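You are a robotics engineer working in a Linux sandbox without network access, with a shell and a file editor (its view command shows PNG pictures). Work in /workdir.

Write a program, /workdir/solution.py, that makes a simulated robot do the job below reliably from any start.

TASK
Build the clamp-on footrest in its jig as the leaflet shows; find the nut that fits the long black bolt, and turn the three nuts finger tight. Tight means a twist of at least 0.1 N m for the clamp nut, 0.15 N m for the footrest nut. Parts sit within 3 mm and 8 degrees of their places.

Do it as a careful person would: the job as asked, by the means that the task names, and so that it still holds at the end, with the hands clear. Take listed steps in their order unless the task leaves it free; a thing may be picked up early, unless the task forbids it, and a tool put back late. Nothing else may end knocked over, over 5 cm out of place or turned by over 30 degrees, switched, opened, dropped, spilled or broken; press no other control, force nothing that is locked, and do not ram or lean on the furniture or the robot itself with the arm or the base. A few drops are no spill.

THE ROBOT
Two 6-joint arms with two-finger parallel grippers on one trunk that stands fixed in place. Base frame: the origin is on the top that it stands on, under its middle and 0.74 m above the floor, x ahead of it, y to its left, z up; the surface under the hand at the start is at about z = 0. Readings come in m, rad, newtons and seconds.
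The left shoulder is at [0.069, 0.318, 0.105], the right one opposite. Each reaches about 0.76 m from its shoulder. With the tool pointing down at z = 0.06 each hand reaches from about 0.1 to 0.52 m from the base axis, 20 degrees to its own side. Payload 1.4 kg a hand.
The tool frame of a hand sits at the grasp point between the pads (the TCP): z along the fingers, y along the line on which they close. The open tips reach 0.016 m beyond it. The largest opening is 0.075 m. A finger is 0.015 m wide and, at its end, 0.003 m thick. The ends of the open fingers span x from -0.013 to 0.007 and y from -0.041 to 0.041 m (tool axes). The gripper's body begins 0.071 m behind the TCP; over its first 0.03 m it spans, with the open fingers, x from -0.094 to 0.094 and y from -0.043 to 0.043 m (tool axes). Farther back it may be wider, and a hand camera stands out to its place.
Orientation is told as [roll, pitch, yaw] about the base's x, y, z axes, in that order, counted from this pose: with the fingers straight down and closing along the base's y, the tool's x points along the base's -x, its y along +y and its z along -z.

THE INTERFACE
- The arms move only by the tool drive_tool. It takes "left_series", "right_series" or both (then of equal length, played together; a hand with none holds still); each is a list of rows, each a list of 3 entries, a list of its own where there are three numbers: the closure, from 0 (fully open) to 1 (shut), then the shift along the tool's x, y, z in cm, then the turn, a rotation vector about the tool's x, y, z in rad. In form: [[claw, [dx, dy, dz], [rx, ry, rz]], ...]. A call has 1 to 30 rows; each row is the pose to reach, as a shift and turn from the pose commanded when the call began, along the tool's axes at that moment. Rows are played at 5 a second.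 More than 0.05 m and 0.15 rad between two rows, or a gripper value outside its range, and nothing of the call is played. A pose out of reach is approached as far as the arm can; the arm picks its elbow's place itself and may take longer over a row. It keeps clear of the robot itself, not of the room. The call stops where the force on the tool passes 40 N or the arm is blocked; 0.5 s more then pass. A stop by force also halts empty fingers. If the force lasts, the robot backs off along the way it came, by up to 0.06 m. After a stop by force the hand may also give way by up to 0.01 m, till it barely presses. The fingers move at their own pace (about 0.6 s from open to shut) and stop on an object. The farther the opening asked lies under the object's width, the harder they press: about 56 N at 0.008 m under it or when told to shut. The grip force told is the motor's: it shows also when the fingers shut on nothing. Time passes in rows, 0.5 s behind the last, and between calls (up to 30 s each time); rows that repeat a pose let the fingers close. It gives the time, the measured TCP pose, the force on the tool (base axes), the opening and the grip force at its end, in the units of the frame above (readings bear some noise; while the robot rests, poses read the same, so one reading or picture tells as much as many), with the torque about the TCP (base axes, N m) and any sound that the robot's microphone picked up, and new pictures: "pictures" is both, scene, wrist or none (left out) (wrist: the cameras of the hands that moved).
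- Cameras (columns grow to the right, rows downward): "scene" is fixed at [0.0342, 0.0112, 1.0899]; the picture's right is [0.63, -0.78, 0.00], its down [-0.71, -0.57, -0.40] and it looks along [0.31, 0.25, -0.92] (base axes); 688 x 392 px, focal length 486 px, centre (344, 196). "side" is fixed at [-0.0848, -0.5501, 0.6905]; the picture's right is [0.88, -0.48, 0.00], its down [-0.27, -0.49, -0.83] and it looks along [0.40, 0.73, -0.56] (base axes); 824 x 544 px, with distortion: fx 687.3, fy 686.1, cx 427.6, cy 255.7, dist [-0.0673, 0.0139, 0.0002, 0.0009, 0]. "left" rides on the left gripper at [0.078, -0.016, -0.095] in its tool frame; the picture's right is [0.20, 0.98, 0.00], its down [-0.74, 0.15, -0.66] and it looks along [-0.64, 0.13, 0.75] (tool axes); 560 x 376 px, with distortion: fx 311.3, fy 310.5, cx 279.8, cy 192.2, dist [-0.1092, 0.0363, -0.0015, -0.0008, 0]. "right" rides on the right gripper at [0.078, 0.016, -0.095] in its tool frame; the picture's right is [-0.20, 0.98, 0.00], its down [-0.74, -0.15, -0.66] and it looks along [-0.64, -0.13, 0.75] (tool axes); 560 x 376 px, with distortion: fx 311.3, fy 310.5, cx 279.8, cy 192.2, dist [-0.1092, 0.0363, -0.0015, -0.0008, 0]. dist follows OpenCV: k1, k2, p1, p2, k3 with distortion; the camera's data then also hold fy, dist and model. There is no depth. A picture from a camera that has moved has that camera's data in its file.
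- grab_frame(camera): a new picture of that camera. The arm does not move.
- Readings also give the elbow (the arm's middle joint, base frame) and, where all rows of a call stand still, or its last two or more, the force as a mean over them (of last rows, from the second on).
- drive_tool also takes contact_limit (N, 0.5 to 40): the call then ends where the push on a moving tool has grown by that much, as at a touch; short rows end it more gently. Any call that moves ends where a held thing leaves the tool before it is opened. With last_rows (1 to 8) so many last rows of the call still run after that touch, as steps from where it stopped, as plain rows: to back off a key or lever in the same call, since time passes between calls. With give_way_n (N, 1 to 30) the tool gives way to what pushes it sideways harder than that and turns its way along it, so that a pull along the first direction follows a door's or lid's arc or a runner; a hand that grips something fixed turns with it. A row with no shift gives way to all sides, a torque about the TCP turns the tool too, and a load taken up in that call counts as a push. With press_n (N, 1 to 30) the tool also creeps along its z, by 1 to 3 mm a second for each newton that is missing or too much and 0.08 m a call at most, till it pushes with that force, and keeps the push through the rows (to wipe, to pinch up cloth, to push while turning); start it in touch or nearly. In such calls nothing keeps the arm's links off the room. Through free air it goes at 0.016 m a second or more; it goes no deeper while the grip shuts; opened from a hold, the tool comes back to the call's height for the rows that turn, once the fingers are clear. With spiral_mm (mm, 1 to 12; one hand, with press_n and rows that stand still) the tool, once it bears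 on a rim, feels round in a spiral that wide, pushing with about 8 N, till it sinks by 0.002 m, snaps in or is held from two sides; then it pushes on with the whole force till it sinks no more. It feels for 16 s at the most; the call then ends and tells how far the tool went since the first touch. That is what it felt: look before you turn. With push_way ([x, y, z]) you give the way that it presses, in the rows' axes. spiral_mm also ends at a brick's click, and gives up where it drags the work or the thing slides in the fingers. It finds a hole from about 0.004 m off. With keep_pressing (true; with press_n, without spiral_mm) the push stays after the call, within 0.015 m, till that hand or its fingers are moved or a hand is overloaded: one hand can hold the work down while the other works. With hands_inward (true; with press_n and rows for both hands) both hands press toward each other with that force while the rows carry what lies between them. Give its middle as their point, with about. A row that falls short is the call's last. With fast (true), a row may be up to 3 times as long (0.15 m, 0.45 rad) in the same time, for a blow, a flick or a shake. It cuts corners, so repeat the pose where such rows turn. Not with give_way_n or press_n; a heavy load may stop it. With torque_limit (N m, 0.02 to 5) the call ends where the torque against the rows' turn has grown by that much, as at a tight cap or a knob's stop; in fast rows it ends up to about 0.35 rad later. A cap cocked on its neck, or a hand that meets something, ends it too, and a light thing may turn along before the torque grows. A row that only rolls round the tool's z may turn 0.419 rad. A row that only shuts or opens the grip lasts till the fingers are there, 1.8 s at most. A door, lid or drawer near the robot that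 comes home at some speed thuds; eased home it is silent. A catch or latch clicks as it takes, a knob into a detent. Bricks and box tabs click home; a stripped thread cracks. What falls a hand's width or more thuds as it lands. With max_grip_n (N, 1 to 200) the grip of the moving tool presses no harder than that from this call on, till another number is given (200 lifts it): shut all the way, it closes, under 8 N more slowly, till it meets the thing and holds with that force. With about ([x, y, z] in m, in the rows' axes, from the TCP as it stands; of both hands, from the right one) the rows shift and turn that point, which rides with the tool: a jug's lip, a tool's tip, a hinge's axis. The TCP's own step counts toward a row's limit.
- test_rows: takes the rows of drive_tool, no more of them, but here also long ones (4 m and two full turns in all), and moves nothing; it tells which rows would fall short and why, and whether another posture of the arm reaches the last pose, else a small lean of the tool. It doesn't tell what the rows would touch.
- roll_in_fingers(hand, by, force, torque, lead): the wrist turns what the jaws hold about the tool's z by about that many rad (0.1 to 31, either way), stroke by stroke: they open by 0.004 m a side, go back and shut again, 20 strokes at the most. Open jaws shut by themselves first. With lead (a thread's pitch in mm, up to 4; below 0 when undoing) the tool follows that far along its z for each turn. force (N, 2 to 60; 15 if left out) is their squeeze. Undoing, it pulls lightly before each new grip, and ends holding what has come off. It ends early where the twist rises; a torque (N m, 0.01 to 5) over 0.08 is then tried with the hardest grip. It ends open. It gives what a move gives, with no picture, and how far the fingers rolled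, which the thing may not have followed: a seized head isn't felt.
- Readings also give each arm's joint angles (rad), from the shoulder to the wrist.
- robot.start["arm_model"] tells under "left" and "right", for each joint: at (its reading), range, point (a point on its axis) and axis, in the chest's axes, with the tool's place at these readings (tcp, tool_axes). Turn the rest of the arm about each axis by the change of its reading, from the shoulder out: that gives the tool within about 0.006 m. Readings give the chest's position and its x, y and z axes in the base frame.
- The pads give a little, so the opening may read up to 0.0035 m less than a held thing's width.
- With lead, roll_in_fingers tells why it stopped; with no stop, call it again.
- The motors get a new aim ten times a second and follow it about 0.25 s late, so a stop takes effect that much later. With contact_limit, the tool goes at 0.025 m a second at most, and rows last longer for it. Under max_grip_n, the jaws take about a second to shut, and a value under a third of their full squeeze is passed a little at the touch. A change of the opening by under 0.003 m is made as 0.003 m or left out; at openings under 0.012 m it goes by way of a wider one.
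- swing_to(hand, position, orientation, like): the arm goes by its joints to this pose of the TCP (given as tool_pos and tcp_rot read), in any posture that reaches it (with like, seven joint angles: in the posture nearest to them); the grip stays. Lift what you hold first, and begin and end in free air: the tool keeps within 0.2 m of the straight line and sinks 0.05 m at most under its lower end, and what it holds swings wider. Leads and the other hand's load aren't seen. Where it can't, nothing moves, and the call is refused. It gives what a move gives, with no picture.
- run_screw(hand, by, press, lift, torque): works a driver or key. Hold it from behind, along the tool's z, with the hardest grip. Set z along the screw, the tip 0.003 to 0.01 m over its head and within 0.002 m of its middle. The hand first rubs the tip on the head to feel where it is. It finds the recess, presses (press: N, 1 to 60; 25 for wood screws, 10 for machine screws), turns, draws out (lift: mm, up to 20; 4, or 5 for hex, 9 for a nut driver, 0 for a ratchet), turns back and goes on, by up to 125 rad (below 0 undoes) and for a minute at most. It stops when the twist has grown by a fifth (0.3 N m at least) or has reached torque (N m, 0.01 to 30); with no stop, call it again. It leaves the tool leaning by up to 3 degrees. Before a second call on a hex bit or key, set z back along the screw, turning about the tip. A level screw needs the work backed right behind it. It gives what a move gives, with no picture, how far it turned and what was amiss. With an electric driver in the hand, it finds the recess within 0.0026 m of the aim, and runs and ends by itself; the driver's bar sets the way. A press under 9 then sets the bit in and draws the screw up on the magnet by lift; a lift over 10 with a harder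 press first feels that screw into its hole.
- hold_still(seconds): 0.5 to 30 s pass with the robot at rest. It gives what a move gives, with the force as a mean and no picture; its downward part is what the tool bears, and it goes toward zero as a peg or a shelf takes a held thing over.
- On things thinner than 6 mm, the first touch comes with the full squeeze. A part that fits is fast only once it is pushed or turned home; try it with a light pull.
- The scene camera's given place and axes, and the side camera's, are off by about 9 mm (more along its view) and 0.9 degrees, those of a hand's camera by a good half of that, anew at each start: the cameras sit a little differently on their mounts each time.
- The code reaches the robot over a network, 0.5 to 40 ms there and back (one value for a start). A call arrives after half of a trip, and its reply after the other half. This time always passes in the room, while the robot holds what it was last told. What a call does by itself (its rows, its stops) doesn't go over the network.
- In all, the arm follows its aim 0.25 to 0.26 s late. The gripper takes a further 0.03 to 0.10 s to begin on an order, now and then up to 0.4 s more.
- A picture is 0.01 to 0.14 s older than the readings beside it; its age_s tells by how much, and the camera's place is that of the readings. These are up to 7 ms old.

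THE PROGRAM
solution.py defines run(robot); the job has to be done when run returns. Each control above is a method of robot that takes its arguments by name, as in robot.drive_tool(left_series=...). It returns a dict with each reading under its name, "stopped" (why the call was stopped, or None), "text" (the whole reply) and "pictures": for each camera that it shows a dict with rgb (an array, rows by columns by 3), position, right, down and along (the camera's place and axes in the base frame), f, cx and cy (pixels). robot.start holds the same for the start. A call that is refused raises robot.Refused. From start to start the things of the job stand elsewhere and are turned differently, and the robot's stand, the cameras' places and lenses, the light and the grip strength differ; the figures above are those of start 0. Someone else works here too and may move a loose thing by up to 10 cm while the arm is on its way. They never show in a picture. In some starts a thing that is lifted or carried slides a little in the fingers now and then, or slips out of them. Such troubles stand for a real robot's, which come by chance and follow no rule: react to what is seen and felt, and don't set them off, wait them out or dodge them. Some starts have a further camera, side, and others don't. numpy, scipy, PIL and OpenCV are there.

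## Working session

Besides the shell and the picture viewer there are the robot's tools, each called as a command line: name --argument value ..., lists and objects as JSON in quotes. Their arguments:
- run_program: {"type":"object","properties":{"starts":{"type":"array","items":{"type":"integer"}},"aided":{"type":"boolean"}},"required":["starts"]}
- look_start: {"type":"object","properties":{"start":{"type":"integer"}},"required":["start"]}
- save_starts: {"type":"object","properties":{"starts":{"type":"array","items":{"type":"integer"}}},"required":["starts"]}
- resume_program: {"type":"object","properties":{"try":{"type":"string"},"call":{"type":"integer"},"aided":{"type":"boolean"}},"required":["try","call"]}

Start 0 reads:
time: 0.0
left_tool_pos: [0.1864, 0.6298, 0.1123]
left_tcp_rot: [0.004, 0.009, 0.017]
left_force: [-0.4, -0.7, 0.2]
left_moment: [0.02, 0.0, 0.01]
left_width: 0.0749
left_grip_force: 0.1
left_joint angles: [-1.091, 0.387, 0.0, 1.412, 1.342, 1.581, -1.073]
left_elbow: [0.1151, 0.4059, 0.349]
right_tool_pos: [0.3976, -0.2944, 0.124]
right_tcp_rot: [0.011, 0.016, -0.001]
right_force: [-0.7, -0.8, -0.3]
right_moment: [0.01, 0.0, -0.03]
right_width: 0.0749
right_grip_force: 0.2
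right_joint angles: [0.01, 0.447, 0.0, 1.283, 1.428, 1.56, 0.012]
right_elbow: [0.194, -0.2989, 0.343]
chest position: [-0.0001, 0.0001, 0.105]
chest axes: [[1.0, 0.0, 0.0], [0.0, 1.0, 0.0], [0.0, 0.0, 1.0]]
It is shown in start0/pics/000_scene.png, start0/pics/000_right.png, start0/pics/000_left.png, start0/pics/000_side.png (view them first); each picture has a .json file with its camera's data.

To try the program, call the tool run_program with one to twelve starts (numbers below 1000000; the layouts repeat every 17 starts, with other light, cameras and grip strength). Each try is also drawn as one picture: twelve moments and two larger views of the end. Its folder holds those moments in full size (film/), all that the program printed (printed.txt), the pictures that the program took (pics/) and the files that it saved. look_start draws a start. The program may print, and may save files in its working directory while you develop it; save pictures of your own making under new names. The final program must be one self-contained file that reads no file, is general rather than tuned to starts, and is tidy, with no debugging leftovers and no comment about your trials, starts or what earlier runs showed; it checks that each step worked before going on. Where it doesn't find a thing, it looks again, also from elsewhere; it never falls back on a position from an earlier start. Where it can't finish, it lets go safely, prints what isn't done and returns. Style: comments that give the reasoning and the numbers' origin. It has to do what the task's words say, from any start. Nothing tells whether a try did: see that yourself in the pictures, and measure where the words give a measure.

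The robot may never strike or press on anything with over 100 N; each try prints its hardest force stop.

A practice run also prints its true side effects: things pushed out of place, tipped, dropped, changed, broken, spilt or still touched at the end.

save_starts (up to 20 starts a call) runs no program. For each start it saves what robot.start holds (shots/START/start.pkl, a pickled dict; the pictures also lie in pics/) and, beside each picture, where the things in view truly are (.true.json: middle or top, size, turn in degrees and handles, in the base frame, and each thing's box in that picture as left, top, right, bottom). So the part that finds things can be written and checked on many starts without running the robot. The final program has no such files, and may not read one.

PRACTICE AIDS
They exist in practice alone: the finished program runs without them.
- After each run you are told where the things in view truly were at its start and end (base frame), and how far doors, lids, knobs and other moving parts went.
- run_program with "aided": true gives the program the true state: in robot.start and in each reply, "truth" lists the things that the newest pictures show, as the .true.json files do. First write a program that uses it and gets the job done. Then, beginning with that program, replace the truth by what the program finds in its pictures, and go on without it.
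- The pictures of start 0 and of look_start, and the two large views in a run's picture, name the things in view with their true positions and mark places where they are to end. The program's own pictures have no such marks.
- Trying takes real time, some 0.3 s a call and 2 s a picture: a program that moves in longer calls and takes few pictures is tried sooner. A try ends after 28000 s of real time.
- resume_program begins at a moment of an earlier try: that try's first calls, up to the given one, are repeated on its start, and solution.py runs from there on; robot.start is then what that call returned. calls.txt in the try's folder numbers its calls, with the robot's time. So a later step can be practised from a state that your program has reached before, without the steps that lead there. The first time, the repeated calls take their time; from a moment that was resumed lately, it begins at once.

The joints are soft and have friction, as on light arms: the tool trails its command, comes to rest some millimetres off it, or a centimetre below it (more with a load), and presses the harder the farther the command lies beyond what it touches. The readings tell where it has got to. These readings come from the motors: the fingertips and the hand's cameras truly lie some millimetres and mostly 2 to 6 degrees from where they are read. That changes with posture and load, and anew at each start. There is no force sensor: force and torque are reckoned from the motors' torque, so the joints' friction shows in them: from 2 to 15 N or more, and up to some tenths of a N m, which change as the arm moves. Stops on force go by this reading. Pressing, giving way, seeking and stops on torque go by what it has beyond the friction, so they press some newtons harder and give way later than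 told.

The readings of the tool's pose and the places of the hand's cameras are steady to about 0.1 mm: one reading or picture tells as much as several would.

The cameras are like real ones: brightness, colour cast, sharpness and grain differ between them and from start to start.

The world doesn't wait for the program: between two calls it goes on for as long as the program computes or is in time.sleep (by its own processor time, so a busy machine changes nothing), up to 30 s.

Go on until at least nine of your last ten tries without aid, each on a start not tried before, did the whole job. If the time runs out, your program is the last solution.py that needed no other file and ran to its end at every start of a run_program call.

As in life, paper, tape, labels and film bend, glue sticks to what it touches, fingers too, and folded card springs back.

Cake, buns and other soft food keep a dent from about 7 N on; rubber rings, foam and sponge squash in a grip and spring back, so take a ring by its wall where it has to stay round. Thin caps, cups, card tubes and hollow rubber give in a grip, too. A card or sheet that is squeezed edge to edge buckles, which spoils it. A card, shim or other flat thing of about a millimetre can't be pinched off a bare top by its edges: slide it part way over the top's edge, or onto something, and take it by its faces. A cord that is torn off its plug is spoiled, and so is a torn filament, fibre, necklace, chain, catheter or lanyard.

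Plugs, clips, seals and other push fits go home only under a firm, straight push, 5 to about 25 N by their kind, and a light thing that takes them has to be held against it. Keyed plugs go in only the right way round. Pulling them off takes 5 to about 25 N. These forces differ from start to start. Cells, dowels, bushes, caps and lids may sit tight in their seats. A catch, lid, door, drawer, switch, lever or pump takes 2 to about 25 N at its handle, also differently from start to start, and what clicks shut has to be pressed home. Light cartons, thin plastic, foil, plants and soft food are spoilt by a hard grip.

```bash
cd /workdir; ls -laR . | head -50; cat start0/pics/*.json; nproc; free -g; python3 -V; pip list 2>/dev/null
```

```text
.:
total 16
drwxr-xr-x  4 agent agent 4096 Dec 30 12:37 .
drwxr-xr-x 22 root  root  4096 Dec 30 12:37 ..
drwxr-xr-x  2 agent agent 4096 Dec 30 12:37 pics
drwxr-xr-x  3 agent agent 4096 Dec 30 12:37 start0

./pics:
total 8
drwxr-xr-x 2 agent agent 4096 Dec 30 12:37 .
drwxr-xr-x 4 agent agent 4096 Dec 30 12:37 ..

./start0:
total 12
drwxr-xr-x 3 agent agent 4096 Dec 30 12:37 .
drwxr-xr-x 4 agent agent 4096 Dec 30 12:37 ..
drwxr-xr-x 2 agent agent 4096 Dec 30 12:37 pics

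./start0/pics:
total 1664
drwxr-xr-x 2 agent agent   4096 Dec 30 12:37 .
drwxr-xr-x 3 agent agent   4096 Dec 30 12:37 ..
-rw-r--r-- 1 agent agent    276 Jan  1  1970 000_left.json
-rw-r--r-- 1 agent agent 274260 Jan  1  1970 000_left.png
-rw-r--r-- 1 agent agent    279 Jan  1  1970 000_right.json
-rw-r--r-- 1 agent agent 288462 Jan  1  1970 000_right.png
-rw-r--r-- 1 agent agent    198 Jan  1  1970 000_scene.json
-rw-r--r-- 1 agent agent 478235 Jan  1  1970 000_scene.png
-rw-r--r-- 1 agent agent    278 Jan  1  1970 000_side.json
-rw-r--r-- 1 agent agent 633767 Jan  1  1970 000_side.png
{"position": [0.1095, 0.6111, 0.208], "right": [-0.2209, 0.9753, 0.0065], "down": [0.7417, 0.1636, 0.6505], "along": [0.6334, 0.1485, -0.7594], "f": 311.3, "cx": 279.8, "cy": 192.2, "fy": 310.5, "dist": [-0.1092, 0.0363, -0.0015, -0.0008, 0], "model": "radial", "age_s": 0.04}{"position": [0.3212, -0.2793, 0.2202], "right": [0.2043, 0.9788, 0.0073], "down": [0.7488, -0.1611, 0.643], "along": [0.6306, -0.1259, -0.7658], "f": 311.3, "cx": 279.8, "cy": 192.2, "fy": 310.5, "dist": [-0.1092, 0.0363, -0.0015, -0.0008, 0], "model": "radial", "age_s": 0.048}{"position": [0.0342, 0.0112, 1.0899], "right": [0.6268, -0.7791, 0.0], "down": [-0.7143, -0.5746, -0.3995], "along": [0.3113, 0.2504, -0.9167], "f": 485.8, "cx": 344.0, "cy": 196.0, "age_s": 0.034}{"position": [-0.0848, -0.5501, 0.6905], "right": [0.8787, -0.4773, 0.0], "down": [-0.2676, -0.4926, -0.8281], "along": [0.3953, 0.7277, -0.5606], "f": 687.3, "cx": 427.6, "cy": 255.7, "fy": 686.1, "dist": [-0.0673, 0.0139, 0.0002, 0.0009, 0], "model": "radial", "age_s": 0.046}2
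               total        used        free      shared  buff/cache   available
Mem:               3           0           3           0           0           3
Swap:              0           0           0
Python 3.13.15
```

View /workdir/start0/pics/000_scene.png

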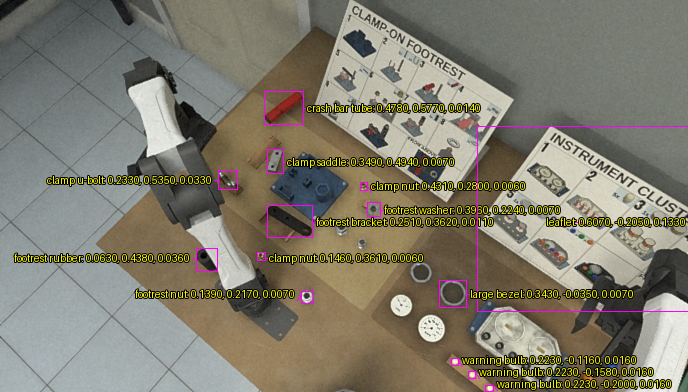

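View /workdir/start0/pics/000_side.png

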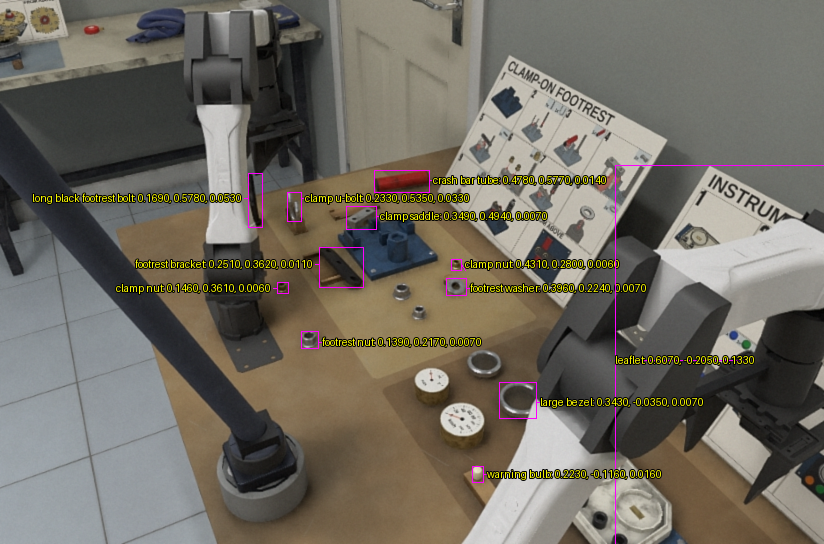

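View /workdir/start0/pics/000_left.png

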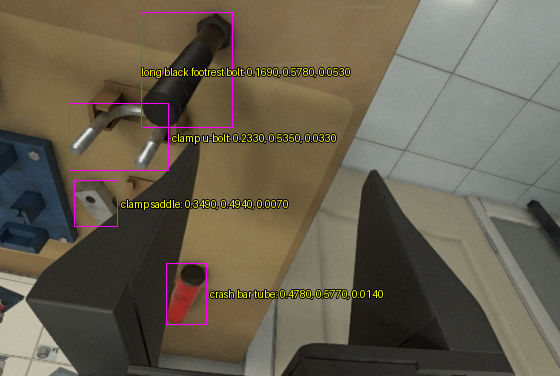

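View /workdir/start0/pics/000_right.png

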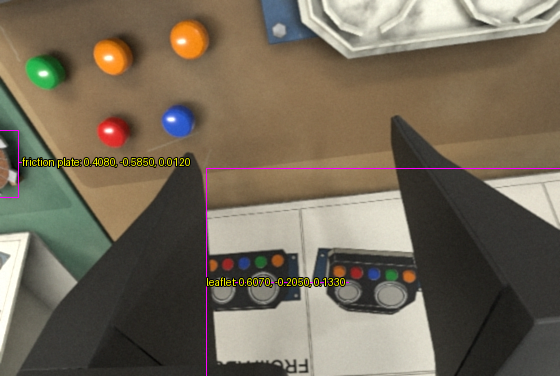

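save_starts --starts '[0,1,2,3,4,5,6,7,8,9,10,11,12,13,14,15,16]'

```text
shots/0: start.pkl, pics/000_scene.true.json, pics/000_right.true.json, pics/000_left.true.json, pics/000_side.true.json
shots/1: start.pkl, pics/000_scene.true.json, pics/000_right.true.json, pics/000_left.true.json, pics/000_side.true.json
shots/2: start.pkl, pics/000_scene.true.json, pics/000_right.true.json, pics/000_left.true.json, pics/000_side.true.json
shots/3: start.pkl, pics/000_scene.true.json, pics/000_right.true.json, pics/000_left.true.json, pics/000_side.true.json
shots/4: start.pkl, pics/000_scene.true.json, pics/000_right.true.json, pics/000_left.true.json, pics/000_side.true.json
shots/5: start.pkl, pics/000_scene.true.json, pics/000_right.true.json, pics/000_left.true.json, pics/000_side.true.json
shots/6: start.pkl, pics/000_scene.true.json, pics/000_right.true.json, pics/000_left.true.json, pics/000_side.true.json
shots/7: start.pkl, pics/000_scene.true.json, pics/000_right.true.json, pics/000_left.true.json, pics/000_side.true.json
shots/8: start.pkl, pics/000_scene.true.json, pics/000_right.true.json, pics/000_left.true.json, pics/000_side.true.json
shots/9: start.pkl, pics/000_scene.true.json, pics/000_right.true.json, pics/000_left.true.json, pics/000_side.true.json
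shots/10: start.pkl, pics/000_scene.true.json, pics/000_right.true.json, pics/000_left.true.json, pics/000_side.true.json
shots/11: start.pkl, pics/000_scene.true.json, pics/000_right.true.json, pics/000_left.true.json, pics/000_side.true.json
shots/12: start.pkl, pics/000_scene.true.json, pics/000_right.true.json, pics/000_left.true.json, pics/000_side.true.json
shots/13: start.pkl, pics/000_scene.true.json, pics/000_right.true.json, pics/000_left.true.json, pics/000_side.true.json
shots/14: start.pkl, pics/000_scene.true.json, pics/000_right.true.json, pics/000_left.true.json, pics/000_side.true.json
shots/15: start.pkl, pics/000_scene.true.json, pics/000_right.true.json, pics/000_left.true.json, pics/000_side.true.json
shots/16: start.pkl, pics/000_scene.true.json, pics/000_right.true.json, pics/000_left.true.json, pics/000_side.true.json
```

```bash
cd /workdir; ls -R shots | head -40; python3 -c "
import numpy, scipy, cv2, PIL; print(numpy.__version__, scipy.__version__, cv2.__version__, PIL.__version__)
import importlib
for m in ['matplotlib','torch','sklearn','skimage','numba','mujoco']:
    try: importlib.import_module(m); print(m,'yes')
    except Exception as e: print(m,'no')
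"; which gcc g++ cc; df -h .
```

```text
shots:
0
1
10
11
12
13
14
15
16
2
3
4
5
6
7
8
9

shots/0:
pics
start.pkl

shots/0/pics:
000_left.json
000_left.png
000_left.true.json
000_right.json
000_right.png
000_right.true.json
000_scene.json
000_scene.png
000_scene.true.json
000_side.json
000_side.png
000_side.true.json

shots/1:
pics
start.pkl
2.3.5 1.16.1 4.12.0 12.3.0
matplotlib no
torch no
sklearn no
skimage no
numba no
mujoco yes
Filesystem      Size  Used Avail Use% Mounted on
/dev/vda        252G  1.4G   80G   2% /which: no gcc in (/usr/local/sbin:/usr/local/bin:/usr/sbin:/usr/bin:/sbin:/bin)
which: no g++ in (/usr/local/sbin:/usr/local/bin:/usr/sbin:/usr/bin:/sbin:/bin)
which: no cc in (/usr/local/sbin:/usr/local/bin:/usr/sbin:/usr/bin:/sbin:/bin)
```

```bash
cd /workdir; cat shots/0/pics/000_scene.true.json; echo; cat shots/0/pics/000_side.true.json; echo; cat shots/0/pics/000_left.true.json; python3 -c "
import pickle
s=pickle.load(open('shots/0/start.pkl','rb'))
for k,v in s.items():
    if k=='pictures':
        for c,p in v.items(): print(c,{a:(b if a!='rgb' else b.shape) for a,b in p.items()})
    else: print(k,':',v)
"; ls shots/*/pics/*side.png
```

```text
{"time_s": 0.0, "things": [{"name": "clamp u-bolt", "centre": [0.233, 0.535, 0.033], "size": [0.046, 0.008, 0.061], "yaw": -90.0, "tilt": 0, "foot_top_z": [0.003, 0.064], "box": [218, 170, 237, 189]}, {"name": "long black footrest bolt", "centre": [0.169, 0.578, 0.053], "size": [0.019, 0.022, 0.105], "yaw": -84.0, "tilt": 0, "foot_top_z": [0.0, 0.105]}, {"name": "crash bar tube", "centre": [0.478, 0.577, 0.014], "size": [0.028, 0.11, 0.028], "yaw": 81.0, "tilt": 0, "foot_top_z": [0.0, 0.028], "box": [264, 91, 303, 124]}, {"name": "clamp saddle", "centre": [0.349, 0.494, 0.007], "size": [0.058, 0.022, 0.014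], "yaw": 24.0, "tilt": 0, "foot_top_z": [0.0, 0.014], "box": [267, 149, 283, 173]}, {"name": "footrest bracket", "centre": [0.251, 0.362, 0.011], "size": [0.121, 0.03, 0.006], "yaw": -84.0, "tilt": 25, "foot_top_z": [-0.001, 0.023], "box": [267, 205, 312, 237]}, {"name": "footrest rubber", "centre": [0.063, 0.438, 0.036], "size": [0.034, 0.034, 0.072], "yaw": 130.0, "tilt": 0, "foot_top_z": [0.0, 0.072], "box": [196, 248, 217, 271]}, {"name": "footrest washer", "centre": [0.396, 0.224, 0.007], "size": [0.032, 0.032, 0.003], "yaw": -94.0, "tilt": 22, "foot_top_z": [0.0, 0.015], "box": [367, 202, 380, 216]}, {"name": "clamp nut", "centre": [0.146, 0.361, 0.006], "size": [0.018, 0.018, 0.011], "yaw": -118.0, "tilt": 0, "foot_top_z": [0.0, 0.011], "box": [257, 252, 265, 260]}, {"name": "clamp nut", "centre": [0.431, 0.28, 0.006], "size": [0.018, 0.018, 0.011], "yaw": 36.0, "tilt": 0, "foot_top_z": [0.0, 0.011], "box": [360, 182, 367, 190]}, {"name": "footrest nut", "centre": [0.139, 0.217, 0.007], "size": [0.026, 0.026, 0.014], "yaw": -51.0, "tilt": 0, "foot_top_z": [0.0, 0.014], "box": [301, 291, 313, 303]}, {"name": "leaflet", "centre": [0.607, -0.205, 0.133], "size": [0.42, 0.193, 0.265], "yaw": -90.0, "tilt": 0, "foot_top_z": [0.0, 0.265], "box": [477, 126, 688, 311]}, {"name": "warning bulb", "centre": [0.223, -0.2, 0.016], "size": [0.012, 0.012, 0.024], "yaw": -90.0, "tilt": 0, "foot_top_z": [0.004, 0.028], "box": [485, 385, 493, 391]}, {"name": "warning bulb", "centre": [0.223, -0.158, 0.016], "size": [0.012, 0.012, 0.024], "yaw": -90.0, "tilt": 0, "foot_top_z": [0.004, 0.028], "box": [468, 371, 475, 378]}, {"name": "warning bulb", "centre": [0.223, -0.116, 0.016], "size": [0.012, 0.012, 0.024], "yaw": -90.0, "tilt": 0, "foot_top_z": [0.004, 0.028], "box": [451, 358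, 458, 365]}, {"name": "large bezel", "centre": [0.343, -0.035, 0.007], "size": [0.058, 0.058, 0.014], "yaw": -90.0, "tilt": 0, "foot_top_z": [0.0, 0.014], "box": [439, 280, 466, 307]}, {"name": "friction plate", "centre": [0.408, -0.585, 0.012], "size": [0.103, 0.103, 0.003], "yaw": -90.0, "tilt": 0, "foot_top_z": [0.01, 0.013]}]}
{"time_s": 0.0, "things": [{"name": "clamp u-bolt", "centre": [0.233, 0.535, 0.033], "size": [0.046, 0.008, 0.061], "yaw": -90.0, "tilt": 0, "foot_top_z": [0.003, 0.064], "box": [287, 192, 301, 221]}, {"name": "long black footrest bolt", "centre": [0.169, 0.578, 0.053], "size": [0.019, 0.022, 0.105], "yaw": -84.0, "tilt": 0, "foot_top_z": [0.0, 0.105], "box": [248, 173, 262, 227]}, {"name": "crash bar tube", "centre": [0.478, 0.577, 0.014], "size": [0.028, 0.11, 0.028], "yaw": 81.0, "tilt": 0, "foot_top_z": [0.0, 0.028], "box": [374, 170, 429, 192]}, {"name": "clamp saddle", "centre": [0.349, 0.494, 0.007], "size": [0.058, 0.022, 0.014], "yaw": 24.0, "tilt": 0, "foot_top_z": [0.0, 0.014], "box": [346, 206, 376, 229]}, {"name": "footrest bracket", "centre": [0.251, 0.362, 0.011], "size": [0.121, 0.03, 0.006], "yaw": -84.0, "tilt": 25, "foot_top_z": [-0.001, 0.023], "box": [319, 247, 363, 287]}, {"name": "footrest rubber", "centre": [0.063, 0.438, 0.036], "size": [0.034, 0.034, 0.072], "yaw": 130.0, "tilt": 0, "foot_top_z": [0.0, 0.072]}, {"name": "footrest washer", "centre": [0.396, 0.224, 0.007], "size": [0.032, 0.032, 0.003], "yaw": -94.0, "tilt": 22, "foot_top_z": [0.0, 0.015], "box": [446, 278, 466, 295]}, {"name": "clamp nut", "centre": [0.146, 0.361, 0.006], "size": [0.018, 0.018, 0.011], "yaw": -118.0, "tilt": 0, "foot_top_z": [0.0, 0.011], "box": [277, 282, 288, 293]}, {"name": "clamp nut", "centre": [0.431, 0.28, 0.006], "size": [0.018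, 0.018, 0.011], "yaw": 36.0, "tilt": 0, "foot_top_z": [0.0, 0.011], "box": [451, 259, 461, 270]}, {"name": "footrest nut", "centre": [0.139, 0.217, 0.007], "size": [0.026, 0.026, 0.014], "yaw": -51.0, "tilt": 0, "foot_top_z": [0.0, 0.014], "box": [301, 331, 318, 348]}, {"name": "leaflet", "centre": [0.607, -0.205, 0.133], "size": [0.42, 0.193, 0.265], "yaw": -90.0, "tilt": 0, "foot_top_z": [0.0, 0.265], "box": [615, 165, 871, 551]}, {"name": "warning bulb", "centre": [0.223, -0.2, 0.016], "size": [0.012, 0.012, 0.024], "yaw": -90.0, "tilt": 0, "foot_top_z": [0.004, 0.028]}, {"name": "warning bulb", "centre": [0.223, -0.158, 0.016], "size": [0.012, 0.012, 0.024], "yaw": -90.0, "tilt": 0, "foot_top_z": [0.004, 0.028]}, {"name": "warning bulb", "centre": [0.223, -0.116, 0.016], "size": [0.012, 0.012, 0.024], "yaw": -90.0, "tilt": 0, "foot_top_z": [0.004, 0.028], "box": [472, 466, 483, 482]}, {"name": "large bezel", "centre": [0.343, -0.035, 0.007], "size": [0.058, 0.058, 0.014], "yaw": -90.0, "tilt": 0, "foot_top_z": [0.0, 0.014], "box": [499, 382, 536, 418]}, {"name": "friction plate", "centre": [0.408, -0.585, 0.012], "size": [0.103, 0.103, 0.003], "yaw": -90.0, "tilt": 0, "foot_top_z": [0.01, 0.013]}]}
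{"time_s": 0.0, "things": [{"name": "clamp u-bolt", "centre": [0.233, 0.535, 0.033], "size": [0.046, 0.008, 0.061], "yaw": -90.0, "tilt": 0, "foot_top_z": [0.003, 0.064], "box": [69, 103, 168, 170]}, {"name": "long black footrest bolt", "centre": [0.169, 0.578, 0.053], "size": [0.019, 0.022, 0.105], "yaw": -84.0, "tilt": 0, "foot_top_z": [0.0, 0.105], "box": [141, 12, 232, 127]}, {"name": "crash bar tube", "centre": [0.478, 0.577, 0.014], "size": [0.028, 0.11, 0.028], "yaw": 81.0, "tilt": 0, "foot_top_z": [0.0, 0.028], "box": [166, 263, 206, 324]}, {"name": "clamp saddle", "centre": [0.349, 0.494, 0.007], "size": [0.058, 0.022, 0.014], "yaw": 24.0, "tilt": 0, "foot_top_z": [0.0, 0.014], "box": [74, 180, 117, 226]}, {"name": "footrest bracket", "centre": [0.251, 0.362, 0.011], "size": [0.121, 0.03, 0.006], "yaw": -84.0, "tilt": 25, "foot_top_z": [-0.001, 0.023]}, {"name": "footrest rubber", "centre": [0.063, 0.438, 0.036], "size": [0.034, 0.034, 0.072], "yaw": 130.0, "tilt": 0, "foot_top_z": [0.0, 0.072]}, {"name": "footrest washer", "centre": [0.396, 0.224, 0.007], "size": [0.032, 0.032, 0.003], "yaw": -94.0, "tilt": 22, "foot_top_z": [0.0, 0.015]}, {"name": "clamp nut", "centre": [0.146, 0.361, 0.006], "size": [0.018, 0.018, 0.011], "yaw": -118.0, "tilt": 0, "foot_top_z": [0.0, 0.011]}, {"name": "clamp nut", "centre": [0.431, 0.28, 0.006], "size": [0.018, 0.018, 0.011], "yaw": 36.0, "tilt": 0, "foot_top_z": [0.0, 0.011]}, {"name": "footrest nut", "centre": [0.139, 0.217, 0.007], "size": [0.026, 0.026, 0.014], "yaw": -51.0, "tilt": 0, "foot_top_z": [0.0, 0.014]}, {"name": "leaflet", "centre": [0.607, -0.205, 0.133], "size": [0.42, 0.193, 0.265], "yaw": -90.0, "tilt": 0, "foot_top_z": [0.0, 0.265]}, {"name": "warning bulb", "centre": [0.223, -0.2, 0.016], "size": [0.012,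 0.012, 0.024], "yaw": -90.0, "tilt": 0, "foot_top_z": [0.004, 0.028]}, {"name": "warning bulb", "centre": [0.223, -0.158, 0.016], "size": [0.012, 0.012, 0.024], "yaw": -90.0, "tilt": 0, "foot_top_z": [0.004, 0.028]}, {"name": "warning bulb", "centre": [0.223, -0.116, 0.016], "size": [0.012, 0.012, 0.024], "yaw": -90.0, "tilt": 0, "foot_top_z": [0.004, 0.028]}, {"name": "large bezel", "centre": [0.343, -0.035, 0.007], "size": [0.058, 0.058, 0.014], "yaw": -90.0, "tilt": 0, "foot_top_z": [0.0, 0.014]}, {"name": "friction plate", "centre": [0.408, -0.585, 0.012], "size": [0.103, 0.103, 0.003], "yaw": -90.0, "tilt": 0, "foot_top_z": [0.01, 0.013]}]}stopped : None
text : time: 0.0
left_tool_pos: [0.1864, 0.6298, 0.1123]
left_tcp_rot: [0.004, 0.009, 0.017]
left_force: [-0.4, -0.7, 0.2]
left_moment: [0.02, 0.0, 0.01]
left_width: 0.0749
left_grip_force: 0.1
left_joint angles: [-1.091, 0.387, 0.0, 1.412, 1.342, 1.581, -1.073]
left_elbow: [0.1151, 0.4059, 0.349]
right_tool_pos: [0.3976, -0.2944, 0.124]
right_tcp_rot: [0.011, 0.016, -0.001]
right_force: [-0.7, -0.8, -0.3]
right_moment: [0.01, 0.0, -0.03]
right_width: 0.0749
right_grip_force: 0.2
right_joint angles: [0.01, 0.447, 0.0, 1.283, 1.428, 1.56, 0.012]
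right_elbow: [0.194, -0.2989, 0.343]
chest position: [-0.0001, 0.0001, 0.105]
chest axes: [[1.0, 0.0, 0.0], [0.0, 1.0, 0.0], [0.0, 0.0, 1.0]]
time : 0.0
left_tool_pos : [0.1864, 0.6298, 0.1123]
left_tcp_rot : [0.004, 0.009, 0.017]
left_force : [-0.4, -0.7, 0.2]
left_moment : [0.02, 0.0, 0.01]
left_width : 0.0749
left_grip_force : 0.1
left_joint angles : [-1.091, 0.387, 0.0, 1.412, 1.342, 1.581, -1.073]
left_elbow : [0.1151, 0.4059, 0.349]
right_tool_pos : [0.3976, -0.2944, 0.124]
right_tcp_rot : [0.011, 0.016, -0.001]
right_force : [-0.7, -0.8, -0.3]
right_moment : [0.01, 0.0, -0.03]
right_width : 0.0749
right_grip_force : 0.2
right_joint angles : [0.01, 0.447, 0.0, 1.283, 1.428, 1.56, 0.012]
right_elbow : [0.194, -0.2989, 0.343]
chest position : [-0.0001, 0.0001, 0.105]
chest axes : [[1.0, 0.0, 0.0], [0.0, 1.0, 0.0], [0.0, 0.0, 1.0]]
scene {'position': array([0.0342, 0.0112, 1.0899]), 'right': array([ 0.6268, -0.7791,  0.    ]), 'down': array([-0.7143, -0.5746, -0.3995]), 'along': array([ 0.3113,  0.2504, -0.9167]), 'f': 485.8, 'cx': 344.0, 'cy': 196.0, 'age_s': 0.034, 'rgb': (392, 688, 3)}
right {'position': array([ 0.3212, -0.2793,  0.2202]), 'right': array([0.2043, 0.9788, 0.0073]), 'down': array([ 0.7488, -0.1611,  0.643 ]), 'along': array([ 0.6306, -0.1259, -0.7658]), 'f': 311.3, 'cx': 279.8, 'cy': 192.2, 'fy': 310.5, 'dist': array([-0.1092,  0.0363, -0.0015, -0.0008,  0.    ]), 'model': 'radial', 'age_s': 0.048, 'rgb': (376, 560, 3)}
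left {'position': array([0.1095, 0.6111, 0.208 ]), 'right': array([-0.2209,  0.9753,  0.0065]), 'down': array([0.7417, 0.1636, 0.6505]), 'along': array([ 0.6334,  0.1485, -0.7594]), 'f': 311.3, 'cx': 279.8, 'cy': 192.2, 'fy': 310.5, 'dist': array([-0.1092,  0.0363, -0.0015, -0.0008,  0.    ]), 'model': 'radial', 'age_s': 0.04, 'rgb': (376, 560, 3)}
side {'position': array([-0.0848, -0.5501,  0.6905]), 'right': array([ 0.8787, -0.4773,  0.    ]), 'down': array([-0.2676, -0.4926, -0.8281]), 'along': array([ 0.3953,  0.7277, -0.5606]), 'f': 687.3, 'cx': 427.6, 'cy': 255.7, 'fy': 686.1, 'dist': array([-0.0673,  0.0139,  0.0002,  0.0009,  0.    ]), 'model': 'radial', 'age_s': 0.046, 'rgb': (544, 824, 3)}
arm_model : {'left': {'at': [-1.09066, 0.38834, 0.0, 1.41145, 1.34251, 1.5804, -1.07303], 'range': [[-2.58309, 3.01942], [-1.53589, 2.05949], [0.0, 0.0], [0.03491, 3.05433], [-1.53589, 1.53589], [0.03491, 3.10669], [-2.05949, 2.05949]], 'point': [[0.06, 0.3, -0.0409], [0.0693, 0.3177, 0.0], [0.0693, 0.3177, 0.0], [0.1154, 0.4064, 0.2444], [0.2319, 0.6301, 0.2472], [0.2501, 0.6651, 0.1732], [0.2316, 0.6302, 0.1379]], 'axis': [[0.0, 0.0, -1.0], [-0.887, 0.4619, 0.0], [0.0, 0.0, 0.0], [-0.887, 0.4619, 0.0], [-0.887, 0.4619, 0.0], [0.4619, 0.887, -0.0006], [0.0088, -0.0039, 1.0]], 'slides': [False, False, False, False, False, False, False], 'tcp': [0.1864, 0.63, 0.0073], 'tool_axes': [[-0.9998, -0.0176, 0.0087], [-0.0176, 0.9998, 0.0041], [-0.0088, 0.0039, -1.0]]}, 'right': {'at': [0.00977, 0.44611, 0.0, 1.28352, 1.42733, 1.55998, 0.01169], 'range': [[-2.58309, 3.01942], [-1.53589, 2.05949], [0.0, 0.0], [0.03491, 3.05433], [-1.53589, 1.53589], [0.03491, 3.10669], [-2.05949, 2.05949]], 'point': [[0.06, -0.3, -0.0409], [0.08, -0.2998, 0.0], [0.08, -0.2998, 0.0], [0.1939, -0.2987, 0.2382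], [0.4453, -0.2962, 0.2587], [0.4836, -0.2959, 0.1841], [0.4436, -0.2959, 0.1494]], 'axis': [[0.0, 0.0, 1.0], [-0.0097, 1.0, 0.0], [0.0, 0.0, 0.0], [-0.0097, 1.0, 0.0], [-0.0097, 1.0, 0.0], [-0.9998, -0.0097, 0.0153], [-0.0154, 0.0106, -0.9998]], 'slides': [False, False, False, False, False, False, False], 'tcp': [0.3976, -0.2944, 0.0191], 'tool_axes': [[-0.9999, 0.002, 0.0155], [0.0021, 0.9999, 0.0106], [-0.0154, 0.0106, -0.9998]]}}
shots/0/pics/000_side.png
shots/1/pics/000_side.png
shots/10/pics/000_side.png
shots/11/pics/000_side.png
shots/12/pics/000_side.png
shots/13/pics/000_side.png
shots/14/pics/000_side.png
shots/15/pics/000_side.png
shots/16/pics/000_side.png
shots/2/pics/000_side.png
shots/3/pics/000_side.png
shots/4/pics/000_side.png
shots/5/pics/000_side.png
shots/6/pics/000_side.png
shots/7/pics/000_side.png
shots/8/pics/000_side.png
shots/9/pics/000_side.png
```

View /workdir/shots/0/pics/000_side.png

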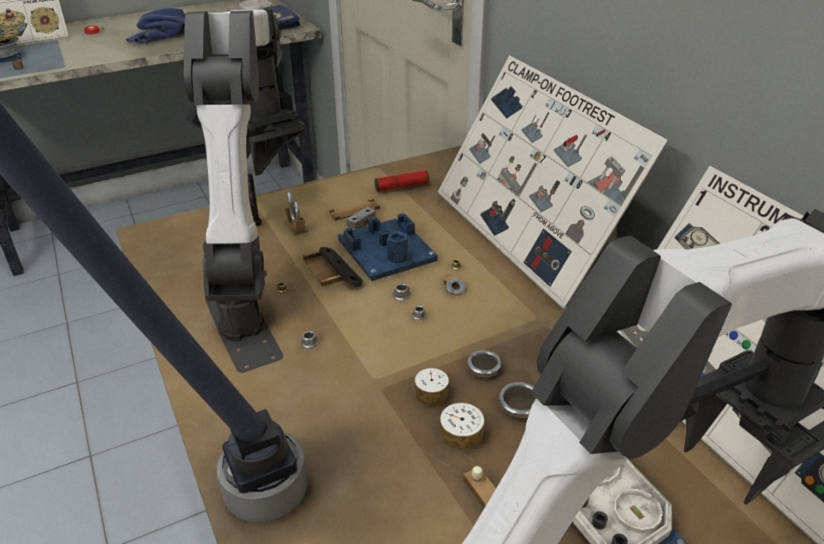

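```bash
cd /workdir; mkdir -p v; cat > mont.py <<'E'
import sys, cv2, numpy as np
def mont(ims, cols, out, labels=None):
    h=max(i.shape[0] for i in ims); w=max(i.shape[1] for i in ims)
    rows=(len(ims)+cols-1)//cols
    M=np.zeros((rows*h,cols*w,3),np.uint8)
    for k,i in enumerate(ims):
        i=i.copy()
        if i.ndim==2: i=cv2.cvtColor(i,cv2.COLOR_GRAY2BGR)
        if labels: cv2.putText(i,str(labels[k]),(4,18),cv2.FONT_HERSHEY_SIMPLEX,0.6,(0,255,255),2)
        M[k//cols*h:k//cols*h+i.shape[0],k%cols*w:k%cols*w+i.shape[1]]=i
    cv2.imwrite(out,M)
if __name__=='__main__':
    out=sys.argv[1]; cols=int(sys.argv[2]); fs=sys.argv[3:]
    mont([cv2.imread(f) for f in fs],cols,out,[f.split('/')[-1][:-4] if 'shots' not in f else f.split('/')[1] for f in fs])
E
python3 mont.py v/a.png 3 $(for i in 0 1 2 3 4 5 6 7 8; do echo shots/$i/pics/000_scene.png; done)
python3 mont.py v/b.png 3 $(for i in 9 10 11 12 13 14 15 16; do echo shots/$i/pics/000_scene.png; done)
```

```text
(no output)
```

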